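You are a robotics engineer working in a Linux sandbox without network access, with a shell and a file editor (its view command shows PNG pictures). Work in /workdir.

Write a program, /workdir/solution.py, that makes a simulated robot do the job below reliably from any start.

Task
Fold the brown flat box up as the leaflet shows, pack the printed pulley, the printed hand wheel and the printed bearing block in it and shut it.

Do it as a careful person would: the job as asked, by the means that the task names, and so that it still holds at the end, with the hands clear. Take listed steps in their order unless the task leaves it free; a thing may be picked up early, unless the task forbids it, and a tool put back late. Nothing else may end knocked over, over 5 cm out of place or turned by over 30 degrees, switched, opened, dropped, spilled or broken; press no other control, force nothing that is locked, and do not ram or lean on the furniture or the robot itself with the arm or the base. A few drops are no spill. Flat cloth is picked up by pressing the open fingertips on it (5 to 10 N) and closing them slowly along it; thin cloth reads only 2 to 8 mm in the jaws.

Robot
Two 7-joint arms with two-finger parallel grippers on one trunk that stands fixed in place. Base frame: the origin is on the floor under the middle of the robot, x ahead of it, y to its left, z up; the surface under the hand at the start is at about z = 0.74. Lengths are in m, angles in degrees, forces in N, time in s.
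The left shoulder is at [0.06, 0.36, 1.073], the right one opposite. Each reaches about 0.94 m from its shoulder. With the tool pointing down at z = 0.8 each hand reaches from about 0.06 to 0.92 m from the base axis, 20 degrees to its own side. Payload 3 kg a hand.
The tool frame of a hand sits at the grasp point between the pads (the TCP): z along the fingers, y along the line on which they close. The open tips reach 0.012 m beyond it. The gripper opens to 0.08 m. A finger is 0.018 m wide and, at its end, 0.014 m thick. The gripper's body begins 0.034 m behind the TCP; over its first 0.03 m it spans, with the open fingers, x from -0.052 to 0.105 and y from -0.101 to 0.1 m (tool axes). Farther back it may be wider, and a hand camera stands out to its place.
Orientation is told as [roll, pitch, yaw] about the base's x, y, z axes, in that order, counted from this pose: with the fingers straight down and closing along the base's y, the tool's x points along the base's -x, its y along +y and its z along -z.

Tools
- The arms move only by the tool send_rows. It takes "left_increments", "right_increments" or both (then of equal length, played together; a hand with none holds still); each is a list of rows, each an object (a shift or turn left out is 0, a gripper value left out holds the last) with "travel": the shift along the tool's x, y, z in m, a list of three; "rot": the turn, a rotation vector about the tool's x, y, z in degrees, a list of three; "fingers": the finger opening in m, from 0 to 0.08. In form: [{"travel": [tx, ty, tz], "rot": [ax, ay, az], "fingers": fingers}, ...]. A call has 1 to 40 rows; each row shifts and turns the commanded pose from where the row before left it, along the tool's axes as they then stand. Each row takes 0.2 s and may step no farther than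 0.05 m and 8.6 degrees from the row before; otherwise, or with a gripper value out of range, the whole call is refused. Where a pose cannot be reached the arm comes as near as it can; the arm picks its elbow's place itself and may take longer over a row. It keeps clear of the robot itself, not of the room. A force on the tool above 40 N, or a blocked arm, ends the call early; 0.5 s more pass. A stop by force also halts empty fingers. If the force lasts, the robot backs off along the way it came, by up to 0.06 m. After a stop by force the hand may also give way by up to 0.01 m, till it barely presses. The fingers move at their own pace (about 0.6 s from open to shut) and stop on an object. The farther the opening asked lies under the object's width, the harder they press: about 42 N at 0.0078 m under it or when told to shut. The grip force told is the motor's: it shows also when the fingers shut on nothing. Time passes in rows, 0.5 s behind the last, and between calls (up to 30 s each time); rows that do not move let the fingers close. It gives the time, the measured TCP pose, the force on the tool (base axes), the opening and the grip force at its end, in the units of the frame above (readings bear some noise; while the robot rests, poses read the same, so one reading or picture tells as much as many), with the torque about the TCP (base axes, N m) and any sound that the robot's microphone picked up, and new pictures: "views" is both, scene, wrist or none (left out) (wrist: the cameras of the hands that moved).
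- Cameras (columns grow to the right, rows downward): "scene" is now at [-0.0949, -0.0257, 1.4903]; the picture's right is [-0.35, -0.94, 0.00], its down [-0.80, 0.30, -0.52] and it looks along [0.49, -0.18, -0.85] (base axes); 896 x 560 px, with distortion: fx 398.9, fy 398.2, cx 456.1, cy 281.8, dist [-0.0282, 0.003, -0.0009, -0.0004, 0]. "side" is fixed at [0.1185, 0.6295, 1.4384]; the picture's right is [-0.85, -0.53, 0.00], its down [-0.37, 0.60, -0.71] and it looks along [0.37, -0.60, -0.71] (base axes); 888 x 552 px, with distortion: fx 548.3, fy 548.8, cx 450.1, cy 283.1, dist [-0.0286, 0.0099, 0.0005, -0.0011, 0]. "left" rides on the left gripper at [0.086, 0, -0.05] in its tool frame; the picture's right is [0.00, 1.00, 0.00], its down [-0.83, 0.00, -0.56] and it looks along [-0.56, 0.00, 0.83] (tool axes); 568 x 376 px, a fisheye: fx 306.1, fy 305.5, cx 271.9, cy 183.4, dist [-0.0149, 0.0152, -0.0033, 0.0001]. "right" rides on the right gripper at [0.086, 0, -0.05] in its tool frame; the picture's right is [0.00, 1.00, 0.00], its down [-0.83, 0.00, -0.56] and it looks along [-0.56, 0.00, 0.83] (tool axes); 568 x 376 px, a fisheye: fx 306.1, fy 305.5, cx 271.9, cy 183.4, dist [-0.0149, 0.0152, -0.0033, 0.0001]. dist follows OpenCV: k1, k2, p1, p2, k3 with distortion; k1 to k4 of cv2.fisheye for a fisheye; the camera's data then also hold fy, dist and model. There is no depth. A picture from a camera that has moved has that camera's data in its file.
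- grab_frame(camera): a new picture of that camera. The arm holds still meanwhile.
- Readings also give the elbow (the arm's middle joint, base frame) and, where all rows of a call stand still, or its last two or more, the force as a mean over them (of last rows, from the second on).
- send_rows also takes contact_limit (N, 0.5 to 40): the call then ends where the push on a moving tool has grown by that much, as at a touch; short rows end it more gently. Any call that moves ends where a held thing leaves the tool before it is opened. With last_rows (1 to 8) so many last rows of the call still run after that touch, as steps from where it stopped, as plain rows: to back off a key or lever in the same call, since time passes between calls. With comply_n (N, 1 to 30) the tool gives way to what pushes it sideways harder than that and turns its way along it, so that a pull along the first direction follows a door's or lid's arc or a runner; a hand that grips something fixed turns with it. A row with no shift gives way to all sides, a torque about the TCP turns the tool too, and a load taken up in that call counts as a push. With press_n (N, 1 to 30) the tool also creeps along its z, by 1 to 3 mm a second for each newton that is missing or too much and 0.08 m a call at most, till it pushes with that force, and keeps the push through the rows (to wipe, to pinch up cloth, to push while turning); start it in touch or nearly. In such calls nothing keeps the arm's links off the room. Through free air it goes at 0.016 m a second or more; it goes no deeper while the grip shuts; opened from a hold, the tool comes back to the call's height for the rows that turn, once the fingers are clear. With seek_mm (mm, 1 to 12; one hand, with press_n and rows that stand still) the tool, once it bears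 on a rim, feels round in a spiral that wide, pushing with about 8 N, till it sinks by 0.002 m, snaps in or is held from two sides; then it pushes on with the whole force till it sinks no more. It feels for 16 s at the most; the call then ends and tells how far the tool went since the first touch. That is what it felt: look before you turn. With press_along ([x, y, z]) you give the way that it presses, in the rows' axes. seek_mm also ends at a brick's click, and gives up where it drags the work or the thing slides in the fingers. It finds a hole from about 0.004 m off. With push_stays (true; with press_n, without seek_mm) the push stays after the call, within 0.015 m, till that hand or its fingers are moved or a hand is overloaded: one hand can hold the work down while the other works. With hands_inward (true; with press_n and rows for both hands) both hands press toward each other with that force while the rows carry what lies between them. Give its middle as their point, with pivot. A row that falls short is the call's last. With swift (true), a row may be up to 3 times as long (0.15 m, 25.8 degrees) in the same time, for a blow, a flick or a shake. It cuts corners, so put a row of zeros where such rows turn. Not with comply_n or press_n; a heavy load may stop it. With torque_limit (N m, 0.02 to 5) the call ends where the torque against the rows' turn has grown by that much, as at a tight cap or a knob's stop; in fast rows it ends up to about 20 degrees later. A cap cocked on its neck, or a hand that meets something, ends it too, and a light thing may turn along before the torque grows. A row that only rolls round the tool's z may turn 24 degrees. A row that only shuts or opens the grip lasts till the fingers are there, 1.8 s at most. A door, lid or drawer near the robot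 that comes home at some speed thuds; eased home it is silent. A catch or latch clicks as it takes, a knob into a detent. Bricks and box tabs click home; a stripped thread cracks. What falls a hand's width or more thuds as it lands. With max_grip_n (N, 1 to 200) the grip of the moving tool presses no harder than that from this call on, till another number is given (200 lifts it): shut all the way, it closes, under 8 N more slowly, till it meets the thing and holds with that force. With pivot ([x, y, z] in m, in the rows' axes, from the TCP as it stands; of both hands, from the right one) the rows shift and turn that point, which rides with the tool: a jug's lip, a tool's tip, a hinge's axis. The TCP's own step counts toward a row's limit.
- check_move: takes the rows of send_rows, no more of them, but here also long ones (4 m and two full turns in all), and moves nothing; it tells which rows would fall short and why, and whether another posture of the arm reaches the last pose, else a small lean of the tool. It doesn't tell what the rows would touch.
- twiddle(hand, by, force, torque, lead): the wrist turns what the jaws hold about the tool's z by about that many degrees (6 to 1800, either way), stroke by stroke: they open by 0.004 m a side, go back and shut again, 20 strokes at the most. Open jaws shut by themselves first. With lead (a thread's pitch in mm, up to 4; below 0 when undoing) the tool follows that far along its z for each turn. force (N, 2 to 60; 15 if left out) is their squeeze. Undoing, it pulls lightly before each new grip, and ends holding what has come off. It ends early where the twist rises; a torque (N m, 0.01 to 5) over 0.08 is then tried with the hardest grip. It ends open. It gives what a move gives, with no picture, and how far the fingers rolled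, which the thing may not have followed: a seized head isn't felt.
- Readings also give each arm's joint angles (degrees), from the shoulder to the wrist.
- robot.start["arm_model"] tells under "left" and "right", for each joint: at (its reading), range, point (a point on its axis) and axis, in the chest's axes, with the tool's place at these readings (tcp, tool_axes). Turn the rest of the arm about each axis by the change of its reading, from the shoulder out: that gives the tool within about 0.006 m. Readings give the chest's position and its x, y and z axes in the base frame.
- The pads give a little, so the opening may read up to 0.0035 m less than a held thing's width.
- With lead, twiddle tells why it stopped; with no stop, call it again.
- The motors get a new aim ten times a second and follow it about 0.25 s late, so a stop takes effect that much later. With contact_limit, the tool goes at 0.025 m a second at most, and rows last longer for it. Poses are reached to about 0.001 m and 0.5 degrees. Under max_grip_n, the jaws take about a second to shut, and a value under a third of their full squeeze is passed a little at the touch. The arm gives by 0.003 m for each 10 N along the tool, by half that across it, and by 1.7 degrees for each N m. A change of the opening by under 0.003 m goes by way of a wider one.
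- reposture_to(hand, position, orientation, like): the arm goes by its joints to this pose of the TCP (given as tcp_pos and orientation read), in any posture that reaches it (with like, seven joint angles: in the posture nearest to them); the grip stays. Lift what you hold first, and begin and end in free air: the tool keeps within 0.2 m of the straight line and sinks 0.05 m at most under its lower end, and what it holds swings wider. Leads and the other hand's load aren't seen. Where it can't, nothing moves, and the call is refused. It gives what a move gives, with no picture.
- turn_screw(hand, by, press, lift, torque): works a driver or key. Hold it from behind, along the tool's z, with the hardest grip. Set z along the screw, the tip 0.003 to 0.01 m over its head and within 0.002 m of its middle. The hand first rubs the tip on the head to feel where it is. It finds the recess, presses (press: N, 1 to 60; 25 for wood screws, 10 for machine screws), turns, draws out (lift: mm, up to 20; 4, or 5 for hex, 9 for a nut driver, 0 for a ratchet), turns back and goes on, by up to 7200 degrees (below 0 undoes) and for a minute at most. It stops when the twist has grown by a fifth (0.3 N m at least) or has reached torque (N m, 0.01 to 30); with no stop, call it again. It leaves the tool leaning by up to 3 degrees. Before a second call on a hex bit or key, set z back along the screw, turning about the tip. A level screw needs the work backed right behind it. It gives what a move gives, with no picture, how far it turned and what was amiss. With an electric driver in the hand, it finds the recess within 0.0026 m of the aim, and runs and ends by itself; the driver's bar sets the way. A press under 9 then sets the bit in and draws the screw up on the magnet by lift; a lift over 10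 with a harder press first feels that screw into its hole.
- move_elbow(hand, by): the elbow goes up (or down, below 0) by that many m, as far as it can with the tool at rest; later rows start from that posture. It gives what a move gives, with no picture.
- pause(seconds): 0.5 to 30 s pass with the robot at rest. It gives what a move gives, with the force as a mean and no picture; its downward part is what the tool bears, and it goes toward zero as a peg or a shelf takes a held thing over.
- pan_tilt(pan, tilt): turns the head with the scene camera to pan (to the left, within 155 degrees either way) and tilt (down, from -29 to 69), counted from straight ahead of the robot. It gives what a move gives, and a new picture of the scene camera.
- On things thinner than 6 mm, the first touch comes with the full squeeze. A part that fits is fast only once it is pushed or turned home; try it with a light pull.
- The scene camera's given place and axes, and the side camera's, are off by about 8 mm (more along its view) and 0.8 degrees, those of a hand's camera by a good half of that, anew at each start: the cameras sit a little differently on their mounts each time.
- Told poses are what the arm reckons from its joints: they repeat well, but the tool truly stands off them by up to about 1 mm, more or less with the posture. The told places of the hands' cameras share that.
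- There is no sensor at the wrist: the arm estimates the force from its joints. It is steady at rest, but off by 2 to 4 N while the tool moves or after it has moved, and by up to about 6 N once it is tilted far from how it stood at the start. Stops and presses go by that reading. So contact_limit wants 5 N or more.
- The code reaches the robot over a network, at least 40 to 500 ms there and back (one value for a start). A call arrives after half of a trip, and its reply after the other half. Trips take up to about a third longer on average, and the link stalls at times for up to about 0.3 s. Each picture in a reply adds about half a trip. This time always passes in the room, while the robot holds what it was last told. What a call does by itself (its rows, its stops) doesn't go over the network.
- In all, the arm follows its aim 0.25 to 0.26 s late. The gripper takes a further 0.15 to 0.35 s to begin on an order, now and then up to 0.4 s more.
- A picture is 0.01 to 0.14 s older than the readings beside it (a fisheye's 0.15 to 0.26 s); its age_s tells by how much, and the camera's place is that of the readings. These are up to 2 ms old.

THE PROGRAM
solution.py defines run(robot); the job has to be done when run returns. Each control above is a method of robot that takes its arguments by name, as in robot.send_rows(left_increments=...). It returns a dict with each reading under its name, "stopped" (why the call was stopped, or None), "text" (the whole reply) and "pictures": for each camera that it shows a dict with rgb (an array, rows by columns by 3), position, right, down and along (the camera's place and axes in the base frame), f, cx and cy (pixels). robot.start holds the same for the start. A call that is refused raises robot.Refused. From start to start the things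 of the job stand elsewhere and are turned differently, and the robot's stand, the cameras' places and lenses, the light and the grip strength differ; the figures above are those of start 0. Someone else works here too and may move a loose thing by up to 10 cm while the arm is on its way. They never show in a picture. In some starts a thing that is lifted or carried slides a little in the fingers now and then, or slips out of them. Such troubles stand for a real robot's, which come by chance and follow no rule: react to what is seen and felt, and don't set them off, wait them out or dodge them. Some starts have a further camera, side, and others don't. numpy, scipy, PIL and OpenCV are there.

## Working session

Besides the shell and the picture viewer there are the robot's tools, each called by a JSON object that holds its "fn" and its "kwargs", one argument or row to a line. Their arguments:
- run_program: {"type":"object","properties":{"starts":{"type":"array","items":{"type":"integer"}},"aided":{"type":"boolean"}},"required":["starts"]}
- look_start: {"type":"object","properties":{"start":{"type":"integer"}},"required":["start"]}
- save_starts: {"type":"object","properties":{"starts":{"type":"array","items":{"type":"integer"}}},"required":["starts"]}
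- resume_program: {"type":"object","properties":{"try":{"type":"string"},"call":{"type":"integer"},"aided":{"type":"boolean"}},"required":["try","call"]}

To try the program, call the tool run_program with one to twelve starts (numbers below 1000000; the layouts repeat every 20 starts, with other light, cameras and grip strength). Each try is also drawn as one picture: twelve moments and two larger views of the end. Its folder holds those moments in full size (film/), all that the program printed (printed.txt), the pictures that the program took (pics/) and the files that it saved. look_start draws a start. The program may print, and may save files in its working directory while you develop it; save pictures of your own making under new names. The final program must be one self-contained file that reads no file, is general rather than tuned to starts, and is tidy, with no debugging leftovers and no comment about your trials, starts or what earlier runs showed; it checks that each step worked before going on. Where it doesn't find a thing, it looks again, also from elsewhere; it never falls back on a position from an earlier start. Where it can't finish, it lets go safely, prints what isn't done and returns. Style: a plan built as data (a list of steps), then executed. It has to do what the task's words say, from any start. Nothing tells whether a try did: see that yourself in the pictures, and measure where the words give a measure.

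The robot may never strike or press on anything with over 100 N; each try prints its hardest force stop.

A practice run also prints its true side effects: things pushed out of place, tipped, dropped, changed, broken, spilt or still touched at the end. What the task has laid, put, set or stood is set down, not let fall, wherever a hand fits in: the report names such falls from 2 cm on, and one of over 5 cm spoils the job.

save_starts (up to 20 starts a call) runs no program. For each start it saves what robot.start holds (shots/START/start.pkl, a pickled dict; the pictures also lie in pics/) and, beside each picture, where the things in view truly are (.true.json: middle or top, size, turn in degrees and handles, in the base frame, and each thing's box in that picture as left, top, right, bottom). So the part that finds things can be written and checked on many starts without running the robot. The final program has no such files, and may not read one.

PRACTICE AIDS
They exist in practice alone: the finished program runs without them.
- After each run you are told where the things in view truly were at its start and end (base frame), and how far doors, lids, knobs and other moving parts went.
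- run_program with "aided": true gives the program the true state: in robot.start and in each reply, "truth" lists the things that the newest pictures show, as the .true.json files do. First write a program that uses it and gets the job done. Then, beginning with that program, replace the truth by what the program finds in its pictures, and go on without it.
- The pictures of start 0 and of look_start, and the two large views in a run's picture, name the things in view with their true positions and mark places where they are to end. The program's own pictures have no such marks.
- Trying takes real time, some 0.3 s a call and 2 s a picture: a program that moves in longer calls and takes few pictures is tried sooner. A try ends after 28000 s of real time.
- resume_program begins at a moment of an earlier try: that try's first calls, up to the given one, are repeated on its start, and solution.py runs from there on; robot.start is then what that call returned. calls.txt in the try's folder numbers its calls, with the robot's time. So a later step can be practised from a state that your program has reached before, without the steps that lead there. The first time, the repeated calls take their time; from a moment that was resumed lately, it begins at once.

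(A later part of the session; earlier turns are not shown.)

```bash
cd /workdir && cat dev/dbg.py; cat dev/show.sh; ls runs | tail -22
```

```text
# ---- development add-on
import pickle, json, sys
LOG=open('log.txt','a'); ST=open('state.jsonl','a'); TXT=open('text.txt','a')
def log(*a): print(*a,file=LOG,flush=True)
def f4(v): return '['+' '.join('%.1f'%(x*1000) for x in v)+']'
def f1(v): return '['+' '.join('%.0f'%x for x in v)+']'
SHORT={'right side':'Rs','left side':'Ls','right back ear':'Rbe','left back ear':'Lbe','right front ear':'Rfe','left front ear':'Lfe','front wall':'fw','wall top':'top','inner wall':'in','back wall':'bw','lid':'lid','lid flap':'flap','right lid wing':'Rw','left lid wing':'Lw'}
MINE={'far side':'Rs','near side':'Ls','far back ear':'Rbe','near back ear':'Lbe','far front ear':'Rfe','near front ear':'Lfe','front':'fw','top':'top','inner':'in','back':'bw','lid':'lid','flap':'flap','far wing':'Rw','near wing':'Lw'}
class Truth:
    def __init__(s): s.ang={}; s.things={}; s.shown={}; s.n=0; s.calls=0; s.job=None; s.part=None; s.pics=[]; s.share=0
    def take(s,r):
        for t in r.get('truth') or []:
            n=t['name']; s.things[n]=t
            if n.startswith('brown flat box ') and 'now' in t: s.ang[SHORT[n[15:]]]=t['now']
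    def news(s,fr):
        A=dict(s.ang)
        if 'brown flat box' in s.things:
            b=s.things['brown flat box']; A['box']='%s y%.0f t%s'%(f1(np.r_[fr.local(b['centre'][:2]),b['centre'][2]-.741]*1000),b['yaw']-fr.yaw,b['tilt'])
        if s.part in s.things: t=s.things[s.part]; A['part']='%s t%s'%(f1(np.r_[fr.local(t['centre'][:2]),t['centre'][2]-.74]*1000),t['tilt'])
        out=[]
        for k,v in sorted(A.items()):
            o=s.shown.get(k,0.0)
            if (v!=o) if isinstance(v,str) else abs(v-o)>0.7: out.append('%s=%s'%(k,v if isinstance(v,str) else '%.0f'%v)); s.shown[k]=v
        return ' '.join(out)
T=Truth()
class Spy:
    def __init__(s,r):
        global STATE
        s._r=r; s.start=r.start; s.Refused=r.Refused; T.take(r.start)
        if r.start['clock']>1: _,T.calls,STATE=min(STATES,key=lambda x:abs(x[0]-r.start['clock'])); log('resumed',T.calls,r.start['clock'])
    def __getattr__(s,k):
        f=getattr(s._r,k)
        def g(**kw):
            r=f(**kw); T.calls+=1; T.take(r); print('--',T.calls,k,'\n'+r['text'],file=TXT,flush=True)
            return r
        return g
def report(arms,fr,hands,tag=''):
    known=('clock','left_','right_','chest','head','left joints','right joints','stops so far','the force on the tool changed by as much')
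    extra=[l[:130] for l in arms.last['text'].split('\n') if l and not l.startswith(known)]
    s=''
    for h in hands:
        m=fr.into(arms.measured(h)); e=m-fr.into(arms.aim[h]); F=arms.force(h); F=np.r_[F[:2]@turn2(fr.yaw),F[2]]
        s+=' %s%s e%s F%s'%(h[0].upper(),f4(m[:3]),f4(e[:3]),f1(F))+(' w%.1f'%(m[6]*1000) if m[6]>0.001 else '')+('/%.0f'%arms.last[h+'_grasp_force'] if m[6]>.001 and arms.last[h+'_grasp_force']>4 else '')+(' rot%s'%f1(e[3:6]) if abs(e[3:6]).max()>1.5 else '')
    log('  c%d t%.0f'%(T.calls,arms.last['clock']),tag+s,'STOP' if arms.last['stopped'] else '',*extra,'|',T.news(fr))
_move=Arms.move
def move(self,ways,*a,**k):
    r=_move(self,ways,*a,**k); f=sys._getframe(1)
    while f.f_code.co_name in('go','approach','lower'): f=f.f_back
    report(self,T.job.box,ways,f.f_code.co_name); return r
Arms.move=move
_pause=Arms.pause
def pause(self,seconds):
    _pause(self,seconds)
    if seconds>1: report(self,T.job.box,[],'pause')
Arms.pause=pause
_picture=Eyes.picture
def picture(self,camera):
    p=_picture(self,camera); name='v%03d_%s'%(T.calls,camera); T.pics.append(name)
    cv2.imwrite(name+'.png',p.data['rgb'][...,::-1])
    pickle.dump(({k:v for k,v in p.data.items() if k!='rgb'},T.things,T.ang,{k:v.copy() for k,v in self.mounts.items()},[*self.box.xy,self.box.yaw],self.angles),open(name+'.pkl','wb')); return p
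Eyes.picture=picture
_fit=fit_box
def fit_box(*a,**k):
    r=_fit(*a,**k); T.share=r[2]; return r
def state(job,number):
    print(json.dumps(dict(call=T.calls,number=number,box=[*job.box.xy,job.box.yaw],angles=job.angles,mounts={k:v.tolist() for k,v in job.mounts.items()},aim={k:v.tolist() for k,v in job.arms.aim.items()},clicks=job.arms.clicks,curled=job.curled,stage=job.stage,goals=[[*g.xy,g.yaw] for g in job.goals],head=job.head)),file=ST,flush=True)
_attempt=attempt
def attempt(job,step,*tasks):
    task=tasks[-1]
    if task is step.action: state(job,ALL.index(step)); log('>c%d t%.0f'%(T.calls,job.arms.last['clock']),step.name,'J1',f1([job.arms.joints(h)[0] for h in HANDS])); T.pics=[]
    T.part='printed '+task[1] if 'pack' in step.name else None
    r=_attempt(job,step,*tasks)
    if task is step.check:
        b=T.things.get('brown flat box'); o='(%.3f %.3f %.0f)'%(*job.box.xy,job.box.yaw)
        if b: o+=' err%s %.1f'%(f1(job.box.local(b['centre'][:2])*1000),b['yaw']-job.box.yaw)
        focus=[MINE[k] for k in task[1:2] if k in MINE]
        o+=' '+' '.join('%s=%.0f/%.0f'%(MINE[k],v,T.ang.get(MINE[k],-99)) for k,v in job.angles.items() if MINE[k] in focus or abs(v-T.ang.get(MINE[k],v))>5 or not b)
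        if 'pack' in step.name:
            t=T.things.get('printed '+task[1]); p=job.table.parts.get(task[1]); o+=' part %s true %s'%(p and f1(job.box.local(p.xy)*1000),t and f1(np.r_[job.box.local(t['centre'][:2]),t['centre'][2]-.74]*1000))
        log('<','ok' if r else 'FAIL',step.name,'sh%.2f'%T.share,o)
    return r
_print=print
def print(*a,**k):
    if 'file' not in k: log('!',*a)
    _print(*a,**k)
_init=Job.__init__
def init(self,robot):
    _init(self,robot); T.job=self
    if 'STATE' in globals():
        self.box=Frame(*STATE['box']); self.angles=STATE['angles']; self.mounts.update({k:np.array(v) for k,v in STATE['mounts'].items()})
        self.arms.clicks=STATE['clicks']; self.curled=STATE.get('curled',STATE['angles'].get('inner',0)>20)
        self.stage=STATE.get('stage'); self.goals=[Frame(*g) for g in STATE.get('goals',[])]; self.head=tuple(STATE.get('head') or HEAD_AIMS[0])
        if STATE['call']!=T.calls: return
        self.arms.aim={k:np.array(v) for k,v in STATE['aim'].items()}
        self.scene=self.picture('scene'); self.table=Table(self.scene,self.box,self.angles)
Job.__init__=init
ALL=list(PLAN); _run=run
def run(robot):
    robot=Spy(robot); PLAN[:]=ALL[(lambda S:S.get('number',0)+(S.get('number',0)>3 and 'stage' not in S))(globals().get('STATE',{})):globals().get('UNTIL',99)]
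    _run(robot)
#!/bin/bash
# show.sh RUN[_startN]... : step summary (F=1: only failures) ; show.sh -v RUN[_startN] FROM TO : all moves between two calls
cd /workdir
if [ "$1" = -v ]; then awk -v a=$3 -v b=$4 '/^ *>?c[0-9]+/{n=$1; gsub(/[^0-9]/,"",n)} n+0>=a&&n+0<=b' runs/$2*/log.txt | sed 's/^  //; s/ t[0-9]* / /; s/stopped in row.*its limit at//; s/(the readings are[^|]*//' | cut -c1-${W:-200}; exit; fi
for r in "$@"; do for d in runs/${r}*; do echo "== $d"; awk '/^>/{c=$1; next} /^</{$1=c; print; next} /^!/{print; next} /heard: [^c]/{print}' $d/log.txt | sed 's/fold the //; s/ sh\([01]\)/ \1/; s/a move was cut short: stopped in//; s/the force on the tool passed its limit//' | { [ -n "$F" ] && grep -v " ok " || cat; } | cut -c1-${W:-150}; grep -A12 Traceback $d/printed.txt | tail -6; done; done
050_start2
051_start31
052_start25
053_start25
054_start22
054_start40
054_start43
054_start45
054_start47
054_start48
054_start49
054_start57
055_start43
055_start47
055_start48
055_start49
055_start61
055_start64
055_start66
055_start70
055_start75
055_start78
```

```bash
cd /workdir && dev/show.sh -v 055_start43 500 545
```

```text
>c500 raise the back wall and shut the lid J1 [-46 -13]
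c501 shut R[0.7 -82.7 78.5] e[0.7 -1.7 0.5] F[-3 1 1] L[0.5 343.1 60.2] e[0.5 -0.7 0.1] F[0 -1 0] w36.0  | box=[-1 -0 1] y-0 t0
c503 shut R[-0.1 -80.2 59.2] e[1.9 2.1 6.6] F[-1 2 21]  | 
c504 raise_lid L[0.5 325.3 20.8] e[0.5 0.1 -0.6] F[-0 -1 -2] w36.0  | 
c505 grip_card L[0.2 325.4 20.9] e[0.2 0.2 -0.5] F[-1 -0 -2] w2.5/41  | 
c506 raise_lid L[1.3 151.4 234.3] e[1.3 0.3 -0.0] F[-4 -1 0] w2.5/41  | box=[-1 -0 1] y-0 t1 flap=42 in=89 lid=12 top=90
c507 pause  | box=[0 -0 1] y-0 t1 lid=12
c508 raise_lid L[1.5 295.5 121.5] e[1.5 -0.2 -0.1] F[1 -3 -1] w2.5/41  | box=[-1 -0 1] y-0 t0 flap=57 lid=0
c509 raise_lid L[0.7 296.3 121.2] e[0.7 0.7 -0.4] F[0 -1 -1] w35.5  | box=[-1 -0 0] y-0 t0 lid=-1
c510 raise_lid L[0.2 301.8 164.0] e[0.2 1.0 -0.3] F[-2 -1 -2] w35.5  | 
c511 lean_lid L[0.6 337.4 53.0] e[0.6 0.2 0.2] F[-1 0 -0]  | box=[-1 -0 1] y-0 t0 flap=58
c512 lean_lid L[0.7 215.2 173.0] e[0.7 0.6 0.4] F[-2 1 -1]  | flap=65 lid=6
c513 lean_lid L[1.1 132.2 158.6] e[1.1 0.8 0.3] F[-1 1 0] w79.6  | box=[-1 -1 1] y-0 t0 lid=9
c514 lean_lid L[1.7 71.4 77.3] e[1.7 0.3 0.8] F[-3 -0 1] w79.8  | Lbe=90 Rbe=90 box=[-1 -1 0] y-0 t0 bw=90 lid=43
c515 lean_lid L[1.9 66.7 70.4] e[1.9 0.8 1.0] F[-3 2 2] w79.6  | lid=47
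c516 tuck_flap R[0.7 -142.3 36.9] e[0.7 1.3 -0.3] F[-2 -0 2]  | box=[-1 -2 0] y-0 t0 in=88 top=91
c517 tuck_flap L[1.9 57.8 57.9] e[2.2 -0.1 0.1] F[0 1 -0] w79.8  | box=[-2 -9 0] y-0 t0 lid=68
c518 tuck_flap R[0.8 -105.2 36.8] e[0.8 -3.5 -0.4] F[-2 -11 0]  | Rfe=91 box=[-1 -4 0] y-0 t0 flap=107 fw=90 lid=67
c519 tuck_flap R[-0.5 -85.9 61.9] e[-0.5 0.7 -0.3] F[-2 -2 -1]  | Rfe=90 box=[-2 -6 0] y-0 t0 flap=102 fw=89 lid=66
c520 tuck_flap L[2.8 56.9 55.8] e[3.4 0.7 2.9] F[-0 2 8] w79.6  | box=[-1 -7 0] y-0 t0 flap=116 lid=74
c521 tuck_flap R[-0.4 -128.0 62.9] e[-0.4 0.6 0.7] F[-1 1 0]  | flap=94 lid=76
c522 tuck_flap L[5.5 51.9 60.8] e[0.0 0.0 0.0] F[-2 -1 -1] w79.6 STOP  43 N | box=[0 -12 0] y-1 t0 flap=67 lid=76
c523 tuck_flap R[-0.3 -126.9 62.6] e[-0.3 1.7 0.4] F[-2 -0 2]  | box=[1 -12 0] y-1 t0 flap=66
c524 tuck_flap L[2.8 54.4 49.9] e[3.6 0.5 6.6] F[3 -1 12] w80.0  | box=[-1 -12 0] y-1 t0 bw=90 flap=31 lid=87
c525 pause  | flap=25
c526 tuck_flap L[-0.7 55.9 55.9] e[0.1 2.0 0.6] F[-1 0 0] w79.6  | box=[-3 -11 0] y-0 t0 bw=89 flap=45 lid=84
c527 tuck_flap L[-0.7 55.1 135.9] e[0.0 1.1 0.6] F[0 -0 -1] w79.6  | bw=87 flap=53 lid=80
c528 rest L[77.4 508.8 225.4] e[-1.9 -1.0 5.4] F[0 0 -1] R[78.9 -288.9 220.0] e[0.0 1.3 0.0] F[-1 0 1]  | 
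< FAIL raise the back wall and shut the lid sh0.82 (0.469 -0.021 -0) err[-1 0] 0.2 Lfe=83/90 Rfe=83/90 Lbe=82/89 top=83/91 flap=64/53 bw=54/87 lid=53/80
>c530 raise the back wall and shut the lid J1 [-28 -1]
c531 shut R[-0.2 -79.5 78.3] e[-0.2 1.5 0.2] F[-2 1 1] L[-0.8 338.5 122.3] e[-0.8 1.3 -0.6] F[-1 -1 -1]  | box=[-1 0 0] y0 t0 lid=54
c533 shut R[-0.4 -81.0 59.3] e[1.6 1.2 6.7] F[-1 2 16]  | Lbe=88 Rbe=88 box=[-1 0 1] y0 t0
c534 lean_lid L[-1.1 338.6 53.1] e[-1.1 1.5 0.3] F[-2 1 -1]  | 
c535 lean_lid L[-0.9 215.9 173.0] e[-0.9 1.4 0.3] F[-0 0 -3]  | 
c536 lean_lid L[-1.0 132.4 158.1] e[-1.0 1.0 -0.2] F[-1 1 -0] w80.0  | 
c537 lean_lid L[2.4 86.3 118.2] e[0.0 0.0 0.0] F[1 1 1] w80.0 STOP  48 N | Rbe=90 box=[0 -3 0] y0 t0 bw=59 lid=62
c538 lean_lid R[0.3 -81.5 59.0] e[2.3 0.8 6.4] F[-2 1 19]  | 
c539 lean_lid L[1.9 83.4 113.0] e[0.0 0.0 0.0] F[-1 0 -1] w80.0 STOP  46 N | Lbe=89 Rw=92 box=[0 -8 0] y0 t0 bw=60
! raise the back wall and shut the lid: a move was cut short:  46 N 
c540 let_go L[2.0 83.3 199.3] e[0.1 -0.1 -0.7] F[-2 -1 -1] w80.0 R[1.0 -82.1 188.2] e[0.4 0.6 0.5] F[-3 1 0]  | Rbe=89 bw=53 lid=55
c541 rest L[78.8 521.5 224.8] e[-0.9 -0.1 4.8] F[-1 -1 -1] R[82.9 -277.7 220.7] e[0.6 0.7 0.7] F[-0 -1 1]  | 
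< FAIL raise the back wall and shut the lid sh0.82 (0.469 -0.029 -0) err[-0 0] 0.2 Lfe=83/90 Rfe=84/90 Lbe=82/89 top=82/91 flap=64/53
>c543 raise the back wall and shut the lid J1 [-27 -5]
c544 shut R[0.4 -80.3 78.8] e[0.4 0.7 0.7] F[-3 -0 1] L[-0.6 336.8 122.5] e[-0.6 -0.4 -0.3] F[-1 -1 -0]  | box=[-0 0 0] y0 t0
```

```bash
cd /workdir && for s in 48 49 61 64 66 70; do echo "== $s"; n=$(grep -n ">c[0-9]* .*raise the back" runs/055_start$s/log.txt | head -1 | cut -d: -f2 | sed 's/>c\([0-9]*\).*/\1/'); W=170 dev/show.sh -v 055_start$s $((n+1)) $((n+30)) | grep -E "tuck_flap|pause|shut R|^<|lean_lid" | tail -16; done
```

```text
== 48
c633 lean_lid L[-0.8 336.7 53.4] e[-0.8 -0.4 0.6] F[-0 0 1]  | box=[-3 0 1] y-0 t0 flap=61
c634 lean_lid L[-0.5 214.6 173.3] e[-0.5 -0.0 0.6] F[-2 1 -1]  | flap=66 lid=6
c635 lean_lid L[0.4 131.2 159.2] e[0.4 -0.2 0.9] F[0 1 0] w79.6  | lid=9
c636 lean_lid L[0.3 70.3 78.1] e[0.3 -0.7 1.6] F[-1 1 2] w80.0  | Lbe=90 Rbe=90 box=[-3 0 0] y-0 t0 bw=90 lid=44
c637 lean_lid L[0.5 66.2 70.5] e[0.5 0.3 1.1] F[-3 2 2] w79.6  | lid=48
c638 tuck_flap R[0.8 -143.6 37.7] e[0.8 -0.0 0.5] F[4 -2 1]  | box=[-2 -2 0] y-0 t0 lid=47
c639 tuck_flap L[1.2 57.4 59.1] e[1.5 -0.5 1.3] F[-1 1 2] w80.0  | box=[-3 -8 0] y-0 t0 lid=68
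c640 tuck_flap R[0.6 -103.5 37.7] e[0.6 -1.8 0.5] F[2 -12 -1]  | box=[-2 -2 0] y-0 t0 flap=103
c641 tuck_flap R[-1.0 -85.2 62.1] e[-1.0 1.4 -0.1] F[4 -4 -3]  | box=[-2 -3 0] y-0 t0 flap=100 lid=66
c642 tuck_flap L[0.8 56.0 54.7] e[1.5 -0.3 1.8] F[-2 3 3] w79.6  | bw=88 flap=110 lid=79
c643 tuck_flap R[-0.8 -127.5 62.9] e[-0.8 1.1 0.7] F[4 -0 -1]  | flap=94
c644 tuck_flap L[0.7 53.4 45.3] e[1.5 -0.5 2.0] F[0 1 4] w80.0  | box=[-2 -5 0] y-0 t0 flap=86 lid=94
c645 pause  | 
c646 tuck_flap L[0.9 53.3 55.8] e[1.7 -0.7 0.5] F[-2 1 0] w79.6  | 
c647 tuck_flap L[0.0 53.5 135.4] e[0.8 -0.5 0.1] F[-1 1 0] w79.6  | 
< ok raise the back wall and shut the lid sh0.99 (0.473 -0.015 1) err[-2 1] -0.7 Lfe=83/90 Rfe=83/90 Lbe=82/90
== 49
c509 lean_lid L[0.0 336.6 53.8] e[0.0 -0.5 1.0] F[-0 -1 -0]  | flap=62
c510 lean_lid L[0.8 213.7 173.5] e[0.8 -0.8 0.9] F[2 1 -0]  | box=[-1 -1 1] y-1 t0 flap=66 lid=9
c511 lean_lid L[0.5 131.0 159.5] e[0.5 -0.4 1.2] F[1 1 1] w79.4  | lid=12
c512 lean_lid L[0.9 70.3 77.8] e[0.9 -0.7 1.3] F[3 -3 2] w79.8  | Lbe=90 Rbe=90 box=[-1 -1 0] y-1 t0 bw=90 lid=44
c513 lean_lid L[1.1 65.8 70.6] e[1.1 -0.1 1.2] F[1 -1 0] w79.4  | box=[-1 -1 1] y-1 t0 lid=48
c514 tuck_flap R[-0.2 -144.2 36.9] e[-0.2 -0.6 -0.3] F[0 0 1]  | box=[-1 -3 0] y-1 t0 lid=47
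c515 tuck_flap L[0.9 56.4 58.5] e[1.2 -1.6 0.7] F[1 0 2] w79.8  | box=[-2 -11 0] y-1 t0 lid=68
c516 tuck_flap R[1.2 -105.5 37.3] e[1.2 -3.9 0.1] F[1 -11 -1]  | Rfe=91 box=[-0 -4 0] y-1 t0 flap=112 fw=90 lid=67
c517 tuck_flap R[-0.3 -86.1 62.0] e[-0.3 0.5 -0.3] F[0 -3 -2]  | Rfe=90 box=[-1 -6 0] y-1 t0 flap=104 fw=89
c518 tuck_flap L[1.1 55.6 54.6] e[1.7 -0.6 1.7] F[0 2 3] w79.4  | bw=90 flap=118 lid=78
c519 tuck_flap R[-0.2 -127.6 62.9] e[-0.2 0.9 0.7] F[1 2 -0]  | box=[-1 -7 0] y-1 t0 flap=96
c520 tuck_flap L[1.2 52.1 45.5] e[2.0 -1.8 2.2] F[0 1 6] w79.4  | Lbe=91 Rbe=91 box=[-2 -8 0] y-1 t0 bw=89 flap=87 lid=93
c521 pause  | box=[-1 -8 0] y-1 t0
c522 tuck_flap L[0.9 52.7 54.8] e[1.7 -1.2 -0.5] F[1 -0 2] w79.4  | Lbe=90 Rbe=90 bw=88 flap=86 lid=94
c523 tuck_flap L[0.3 52.8 135.2] e[1.1 -1.1 -0.1] F[1 0 -0] w79.4  | 
< ok raise the back wall and shut the lid sh0.98 (0.471 -0.018 1) err[-1 0] -0.6 Lfe=83/90 Rfe=84/90 top=97/89 in=95/90
== 61
c503 lean_lid L[-0.1 337.4 53.7] e[-0.1 0.2 0.9] F[-0 -0 -2]  | flap=58 lid=-1
c504 lean_lid L[-0.2 214.0 173.2] e[-0.2 -0.6 0.5] F[1 -1 -1]  | box=[-2 -1 1] y-0 t0 flap=64 lid=6
c505 lean_lid L[0.3 131.4 158.6] e[0.3 0.0 0.3] F[1 -1 -1] w80.0  | lid=9
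c506 lean_lid L[-0.0 70.7 77.6] e[-0.0 -0.4 1.1] F[-1 -0 0] w80.0  | Lbe=90 Rbe=90 box=[-2 -1 0] y-0 t0 bw=90 lid=44
c507 lean_lid L[0.9 65.7 70.3] e[0.9 -0.3 0.9] F[1 2 0] w80.0  | lid=49
c508 tuck_flap R[0.6 -143.9 37.4] e[0.6 -0.3 0.2] F[-0 -1 0]  | box=[-2 -2 0] y-0 t0 lid=48
c509 tuck_flap L[0.7 57.5 58.6] e[1.1 -0.5 0.7] F[0 0 2] w80.0  | box=[-4 -9 0] y-0 t0 lid=68
c510 tuck_flap R[-0.1 -102.1 38.0] e[-0.1 -0.5 0.8] F[-1 -6 3]  | box=[-4 0 0] y-0 t0 bw=89 flap=65 lid=73
c511 tuck_flap R[-0.3 -86.1 61.2] e[-0.3 0.4 -1.0] F[0 -3 -3]  | box=[-3 -1 0] y-0 t0 bw=90 flap=98 lid=68
c512 tuck_flap L[0.5 56.5 53.9] e[1.1 0.2 1.0] F[2 4 0] w80.0  | bw=88 flap=102 lid=81
c513 tuck_flap R[-0.2 -127.6 62.7] e[-0.2 1.0 0.5] F[1 0 1]  | box=[-3 -2 0] y-0 t0 flap=93
c514 tuck_flap L[0.4 53.3 45.2] e[1.1 -0.7 1.9] F[-1 -2 4] w80.0  | box=[-3 -4 0] y-0 t0 flap=86 lid=94
c515 pause  | 
c516 tuck_flap L[-0.2 53.1 55.4] e[0.5 -0.9 0.1] F[1 -1 -1] w80.0  | 
c517 tuck_flap L[0.5 52.9 135.5] e[1.2 -1.1 0.2] F[0 -1 -2] w80.0  | 
< ok raise the back wall and shut the lid sh0.97 (0.471 -0.072 0) err[-2 -1] -0.4 Lfe=82/90 top=81/90 lid=89/94
== 64
c500 lean_lid L[0.3 337.7 52.5] e[0.3 0.5 -0.4] F[1 -1 1]  | lid=-1
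c501 lean_lid L[0.1 215.5 172.9] e[0.1 1.0 0.3] F[0 2 -1]  | box=[0 -2 1] y-0 t0 flap=65 lid=6
c502 lean_lid L[-0.4 132.2 159.3] e[-0.4 0.8 1.0] F[1 1 -1] w79.7  | lid=9
c503 lean_lid L[0.2 71.1 77.2] e[0.2 0.1 0.7] F[2 -0 3] w79.9  | Lbe=90 Rbe=90 box=[0 -2 0] y-0 t0 bw=90 lid=43
c504 lean_lid L[0.1 66.6 70.1] e[0.1 0.7 0.7] F[0 2 3] w79.7  | lid=48
c505 tuck_flap R[0.1 -143.3 36.7] e[0.1 0.2 -0.5] F[-1 1 1]  | box=[0 -3 0] y-0 t0
c506 tuck_flap L[0.5 58.0 58.6] e[0.8 0.0 0.8] F[1 -0 3] w79.9  | box=[0 -9 0] y-0 t0 lid=68
c507 tuck_flap R[1.1 -105.1 38.5] e[1.1 -3.4 1.3] F[-1 -9 -1]  | Rfe=90 box=[0 -5 0] y-0 t0 flap=105 fw=90 lid=67
c508 tuck_flap R[-0.4 -86.0 62.9] e[-0.4 0.6 0.7] F[-2 -2 -3]  | Rfe=90 box=[0 -7 0] y-0 t0 flap=102 fw=89 lid=66
c509 tuck_flap L[0.6 56.5 54.0] e[1.2 0.2 1.1] F[1 3 5] w79.4  | flap=117 lid=77
c510 tuck_flap R[-0.2 -127.8 63.0] e[-0.2 0.8 0.8] F[1 0 -1]  | box=[0 -8 0] y-0 t0 flap=96
c511 tuck_flap L[0.4 54.1 45.2] e[1.1 0.1 1.9] F[0 1 4] w79.7  | box=[0 -9 0] y-0 t0 bw=89 flap=86 lid=94
c512 pause  | 
c513 tuck_flap L[0.2 53.9 55.6] e[0.9 -0.1 0.3] F[-0 -0 -0] w79.7  | 
c514 tuck_flap L[-0.1 54.0 135.1] e[0.6 -0.0 -0.2] F[-0 0 -0] w79.7  | 
< ok raise the back wall and shut the lid sh0.98 (0.469 -0.078 -0) err[1 -1] 0.1 Lfe=82/90 Rfe=83/90 top=81/90
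== 66
c514 lean_lid L[0.7 337.6 52.9] e[0.7 0.5 0.1] F[-1 1 1]  | flap=60 lid=-1
c515 lean_lid L[0.2 214.4 172.3] e[0.2 -0.1 -0.4] F[-3 1 -2]  | box=[-2 -2 1] y-0 t0 flap=65 lid=6
c516 lean_lid L[-0.4 131.0 158.1] e[-0.4 -0.4 -0.2] F[-3 1 -1] w79.6  | lid=9
c517 lean_lid L[0.3 70.9 77.3] e[0.3 -0.1 0.8] F[-2 0 1] w79.9  | Lbe=90 Rbe=90 box=[-2 -2 0] y-0 t0 bw=90 lid=44
c518 lean_lid L[0.3 66.3 69.4] e[0.3 0.4 -0.0] F[-2 1 1] w79.9  | lid=49
c519 tuck_flap R[0.7 -143.7 36.8] e[0.7 -0.1 -0.4] F[1 -2 0]  | box=[-2 -3 0] y-0 t0
c520 tuck_flap L[0.4 57.7 58.0] e[0.8 -0.3 0.2] F[-0 1 0] w79.9  | box=[-2 -10 0] y-0 t0 flap=64 lid=69
c521 tuck_flap R[-0.0 -102.7 37.9] e[-0.0 -1.0 0.7] F[-0 -8 3]  | box=[-2 -1 0] y-0 t0 bw=88 lid=73
c522 tuck_flap R[0.0 -85.6 61.8] e[0.0 1.0 -0.4] F[-0 -6 -2]  | bw=90 flap=102 lid=69
c523 tuck_flap L[-0.3 56.8 53.4] e[0.3 0.5 0.5] F[-2 5 3] w79.6  | box=[-2 -2 0] y-0 t0 bw=87 flap=103 lid=82
c524 tuck_flap R[-0.5 -127.9 62.7] e[-0.5 0.6 0.5] F[-1 0 3]  | flap=93
c525 tuck_flap L[0.3 52.9 45.4] e[1.0 -1.1 2.1] F[-3 3 7] w79.6  | Lbe=91 Rbe=91 box=[-2 -3 0] y-0 t0 bw=89 flap=87 lid=93
c526 pause  | 
c527 tuck_flap L[-0.1 53.4 54.8] e[0.6 -0.6 -0.5] F[0 1 -1] w79.6  | Lbe=90 Rbe=90 bw=88 flap=86 lid=94
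c528 tuck_flap L[-0.5 52.8 134.8] e[0.2 -1.2 -0.5] F[-1 -0 -1] w79.6  | 
< ok raise the back wall and shut the lid sh0.98 (0.473 -0.064 1) err[-2 -0] -0.7 Lfe=83/90 Rfe=82/90 Lbe=83/90
== 70
c494 lean_lid L[0.5 337.4 52.7] e[0.5 0.2 -0.1] F[-2 -2 1]  | flap=59 lid=-1
c495 lean_lid L[0.7 214.0 172.3] e[0.7 -0.6 -0.4] F[-1 1 -3]  | box=[-3 -2 1] y-1 t0 flap=65 lid=6
c496 lean_lid L[0.2 131.0 157.7] e[0.2 -0.4 -0.6] F[-0 -2 -1] w80.0  | lid=9
c497 lean_lid L[0.4 71.2 75.9] e[0.4 0.1 -0.6] F[1 -3 -0] w80.0  | Lbe=90 Rbe=90 box=[-3 -2 0] y-1 t0 bw=90 lid=44
c498 lean_lid L[0.6 65.7 69.4] e[0.6 -0.3 0.1] F[-0 -2 0] w80.0  | lid=48
c499 tuck_flap R[0.3 -143.5 37.1] e[0.3 0.1 -0.1] F[1 2 2]  | box=[-3 -4 0] y-1 t0 in=89 top=90
c500 tuck_flap L[1.7 57.7 57.2] e[2.1 -0.3 -0.6] F[0 -1 1] w80.0  | box=[-5 -11 0] y-1 t0 lid=69
c501 tuck_flap R[0.6 -103.1 37.4] e[0.6 -1.4 0.2] F[3 -6 1]  | box=[-4 -1 0] y0 t0 bw=88 lid=74
c502 tuck_flap R[0.5 -86.0 61.9] e[0.5 0.6 -0.3] F[1 -3 -2]  | box=[-3 -1 0] y0 t0 bw=90 flap=102 lid=70
c503 tuck_flap L[0.7 56.2 52.0] e[1.3 -0.0 -0.9] F[0 2 1] w80.0  | bw=87 flap=100 lid=84
c504 tuck_flap R[0.1 -128.0 62.6] e[0.1 0.5 0.4] F[-0 2 1]  | box=[-3 -2 0] y0 t0 flap=92
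c505 tuck_flap L[1.3 53.6 45.5] e[2.1 -0.4 2.2] F[-0 1 8] w80.0  | Lbe=91 Rbe=91 bw=89 flap=87 lid=93
c506 pause  | 
c507 tuck_flap L[1.1 53.3 54.1] e[1.9 -0.6 -1.2] F[1 -1 -1] w80.0  | Lbe=90 Rbe=90 flap=86
c508 tuck_flap L[0.2 53.0 133.5] e[1.0 -0.9 -1.8] F[-1 -1 -3] w80.0  | 
< ok raise the back wall and shut the lid sh0.99 (0.473 -0.011 1) err[-4 -0] 0.3 Lfe=83/90 Rfe=84/90 Lbe=81/90
```

```bash
cd /workdir && ls runs/055_start43 | head -30; ls runs/055_start43/film; ls runs/055_start43 | grep v5
```

```text
calls.txt
film
film.png
log.txt
pics
printed.txt
solution.py
state.jsonl
text.txt
v005_scene.pkl
v005_scene.png
v008_right.pkl
v008_right.png
v011_right.pkl
v011_right.png
v014_right.pkl
v014_right.png
v017_scene.pkl
v017_scene.png
v019_scene.pkl
v019_scene.png
v054_scene.pkl
v054_scene.png
v057_right.pkl
v057_right.png
v060_scene.pkl
v060_scene.png
v062_scene.pkl
v062_scene.png
v071_scene.pkl
00_0s.png
01_92s.png
02_262s.png
03_394s.png
04_472s.png
05_670s.png
06_733s.png
07_835s.png
08_894s.png
09_980s.png
10_1071s.png
11_1100s.png
v500_scene.pkl
v500_scene.png
v502_scene.pkl
v502_scene.png
v530_scene.pkl
v530_scene.png
v532_scene.pkl
v532_scene.png
v543_scene.pkl
v543_scene.png
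v545_scene.pkl
v545_scene.png
v556_scene.pkl
v556_scene.png
v558_scene.pkl
v558_scene.png
v569_scene.pkl
v569_scene.png
v571_scene.pkl
v571_scene.png
v582_scene.pkl
v582_scene.png
```

```bash
cd /workdir && W=190 dev/show.sh -v 055_start78 488 560 | head -90
```

```text
c490 rest R[77.4 -292.5 217.3] e[1.7 -0.2 -2.7] F[-1 -1 0]  | 
< ok fold the flap in sh0.93 (0.471 -0.010 1) err[-2 -1] -0.6 Lfe=84/90 Lbe=80/88 top=80/87 flap=65/65
>c491 raise the back wall and shut the lid J1 [-41 -6]
c492 shut R[1.4 -81.8 76.2] e[1.4 -0.8 -1.9] F[-0 -1 0] L[1.2 342.7 59.6] e[1.2 0.0 -1.1] F[-2 -2 2] w35.9  | box=[-2 -1 0] y-1 t0
c494 shut R[-2.8 -80.8 54.7] e[-0.8 1.5 2.1] F[0 0 7]  | box=[-2 -5 1] y-1 t0 in=91 top=88
c495 raise_lid L[0.3 324.5 21.9] e[0.3 -0.4 0.4] F[-2 -2 2] w35.9  | box=[-2 -6 1] y-1 t0
c496 grip_card L[0.5 322.4 23.0] e[0.5 -2.5 1.5] F[-1 -7 5] w2.7/22  | box=[-3 -5 1] y-1 t0 flap=63
c497 raise_lid L[-0.7 150.6 234.4] e[-0.7 -0.1 0.3] F[-0 2 2] w2.7/22  | box=[-0 -90 31] y0 t20 bw=13 flap=73 lid=12
c498 pause  | 
c499 raise_lid L[-0.2 295.2 120.9] e[-0.2 -0.1 -0.8] F[-1 -2 1] w2.7/22  | box=[-1 -13 16] y-1 t10 flap=66 lid=4
c500 raise_lid L[-0.2 295.1 120.9] e[-0.2 -0.2 -0.8] F[-1 -2 2] w35.9  | box=[-1 -11 1] y-1 t0 flap=65 lid=0
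c501 raise_lid L[0.3 298.8 164.6] e[0.3 -0.8 0.2] F[-1 -2 1] w35.9  | Rbe=88
c502 lean_lid L[-0.0 336.6 53.6] e[-0.0 -0.6 0.8] F[-2 -3 3]  | 
c503 lean_lid L[-0.3 214.0 173.3] e[-0.3 -0.5 0.7] F[-2 -4 2]  | 
c504 lean_lid L[-0.7 130.8 157.8] e[-0.7 -0.5 -0.5] F[-2 -2 2] w79.9  | bw=-0
c505 lean_lid L[-0.3 70.9 76.4] e[-0.3 -0.2 -0.1] F[-0 -2 2] w79.9  | 
c506 lean_lid L[-0.3 65.7 69.3] e[-0.3 -0.2 -0.1] F[-2 -4 2] w79.9  | 
c507 tuck_flap R[-0.7 -144.0 37.9] e[-0.7 -0.4 0.7] F[-1 -1 1]  | 
c508 tuck_flap L[0.3 57.0 57.8] e[0.7 -1.0 0.0] F[-1 -3 1] w79.9  | 
c509 tuck_flap R[-0.0 -100.6 36.7] e[-0.0 1.1 -0.5] F[-1 -2 1]  | box=[-1 2 0] y-1 t0
c510 tuck_flap R[-0.4 -84.3 62.1] e[-0.4 2.3 -0.1] F[-0 -1 1]  | 
c511 tuck_flap L[-0.6 56.1 53.2] e[0.1 -0.2 0.3] F[-0 -2 3] w79.9  | 
c512 tuck_flap R[0.2 -126.7 62.4] e[0.2 1.9 0.2] F[-1 -1 -1]  | 
c513 tuck_flap L[-0.7 53.1 42.6] e[0.1 -0.8 -0.7] F[-1 -2 2] w79.9  | 
c514 pause  | 
c515 tuck_flap L[-0.4 53.5 54.4] e[0.4 -0.4 -0.9] F[-2 -2 2] w79.9  | 
c516 tuck_flap L[-0.9 52.7 135.0] e[-0.1 -1.2 -0.3] F[-1 -2 0] w79.9  | 
c517 rest L[85.1 507.0 220.0] e[0.6 -2.2 0.0] F[-1 -1 2] R[76.0 -288.8 220.3] e[0.5 2.0 0.3] F[0 -0 1]  | 
< FAIL raise the back wall and shut the lid sh0.98 (0.472 -0.006 1) err[-2 -2] -0.8 Lfe=84/90 Lbe=80/87 top=80/88
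>c520 raise the back wall and shut the lid J1 [-41 3]
c521 shut R[0.9 -80.5 78.2] e[0.9 0.5 0.1] F[-1 -1 -0] L[-0.3 342.8 61.2] e[-0.3 0.1 0.5] F[-1 -2 2] w35.9  | box=[-2 -2 0] y-1 t0
c523 shut R[-0.4 -81.0 57.6] e[1.6 1.3 5.0] F[1 1 14]  | box=[-2 -2 2] y-1 t1 lid=-1
c524 raise_lid L[0.8 325.9 20.8] e[0.8 1.1 -0.8] F[-1 -4 1] w35.9  | box=[-2 -4 3] y-1 t2
c525 grip_card L[0.3 323.2 22.0] e[0.3 -1.6 0.5] F[-2 -8 5] w2.7/22  | 
c526 raise_lid L[0.4 151.7 234.1] e[0.4 0.9 -0.1] F[-0 3 1] w2.7/22  | box=[5 -90 32] y0 t20 bw=12 flap=74 lid=12
c527 pause  | box=[5 -91 32] y0 t20
c528 raise_lid L[-0.1 295.8 121.0] e[-0.1 0.5 -0.7] F[-1 -2 1] w2.7/22  | box=[2 -12 16] y0 t10 flap=66 lid=4
c529 raise_lid L[0.0 295.7 121.2] e[0.0 0.4 -0.5] F[-1 -1 2] w35.6  | box=[2 -10 1] y0 t0 flap=65 lid=0
c530 raise_lid L[0.7 299.9 163.4] e[0.7 0.3 -1.1] F[-2 -2 0] w35.6  | 
c531 lean_lid L[0.3 338.7 52.0] e[0.3 1.5 -0.8] F[-1 -2 3]  | 
c532 lean_lid L[0.8 215.2 172.5] e[0.8 0.6 -0.2] F[-2 -1 1]  | 
c533 lean_lid L[1.0 132.2 157.9] e[1.0 0.8 -0.4] F[-1 -2 2] w79.9  | bw=-0
c534 lean_lid L[1.3 71.3 76.0] e[1.3 0.2 -0.5] F[-2 -2 3] w79.9  | 
c535 lean_lid L[0.8 66.6 69.5] e[0.8 0.6 0.1] F[-1 -2 2] w79.9  | 
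c536 tuck_flap R[1.0 -144.1 37.4] e[1.0 -0.6 0.2] F[-0 -1 1]  | 
c537 tuck_flap L[1.0 57.8 57.3] e[1.4 -0.2 -0.5] F[-2 -3 1] w79.9  | 
c538 tuck_flap R[-0.5 -100.8 37.3] e[-0.5 0.9 0.1] F[-0 -2 2]  | box=[2 2 0] y0 t0
c539 tuck_flap R[-0.8 -85.1 62.4] e[-0.8 1.5 0.2] F[-0 -2 1]  | 
c540 tuck_flap L[1.1 56.5 52.4] e[1.7 0.2 -0.5] F[-2 -3 2] w79.9  | 
c541 tuck_flap R[-1.3 -127.2 62.6] e[-1.3 1.4 0.4] F[0 -0 -0]  | 
c542 tuck_flap L[0.7 54.1 42.2] e[1.5 0.1 -1.1] F[-1 -2 1] w79.9  | 
c543 pause  | 
c544 tuck_flap L[0.7 54.3 54.6] e[1.5 0.3 -0.7] F[-2 -2 1] w79.9  | 
c545 tuck_flap L[0.2 54.4 134.0] e[1.0 0.4 -1.3] F[-2 -3 0] w79.9  | 
c546 rest L[85.0 505.9 219.5] e[0.3 0.9 -0.5] F[-1 -1 1] R[72.8 -293.5 220.1] e[-1.0 1.4 0.1] F[0 0 -0]  | 
< FAIL raise the back wall and shut the lid sh0.99 (0.476 -0.003 1) err[-2 -1] -0.0 Lfe=84/90 Lbe=80/87 top=79/88
>c549 raise the back wall and shut the lid J1 [-41 12]
c550 shut R[-0.8 -80.6 78.1] e[-0.8 0.4 -0.0] F[-0 -1 0] L[-0.8 342.0 61.2] e[-0.8 -0.8 0.6] F[-2 -2 3] w35.9  | box=[-2 -1 0] y-0 t0
c552 shut R[0.6 -81.9 58.9] e[2.6 0.4 6.3] F[0 2 18]  | box=[-2 -1 1] y-0 t0
c553 raise_lid L[1.0 325.0 21.5] e[1.0 0.1 -0.0] F[-1 -2 2] w35.9  | 
c554 grip_card L[0.8 324.4 22.3] e[0.8 -0.4 0.8] F[-1 -5 4] w2.7/22  | 
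c555 raise_lid L[0.6 151.1 233.6] e[0.6 0.3 -0.6] F[-3 2 2] w2.7/22  | box=[-2 -2 1] y-0 t0 flap=44 in=90 lid=13 top=89
c556 pause  | box=[-2 -2 1] y-1 t0 lid=12
c557 raise_lid L[0.6 295.4 120.5] e[0.6 0.1 -1.2] F[-1 -4 1] w2.7/22  | box=[-2 -2 1] y-0 t0 flap=59 lid=-0
c558 raise_lid L[0.4 295.4 120.9] e[0.4 0.1 -0.8] F[-2 -3 1] w35.6  | box=[-2 -2 0] y-0 t0
c559 raise_lid L[0.3 299.9 164.1] e[0.3 0.2 -0.3] F[-1 -2 1] w35.6  | 
c560 lean_lid L[0.4 337.8 52.9] e[0.4 0.6 0.1] F[-2 -3 2]  | in=89 top=90
```

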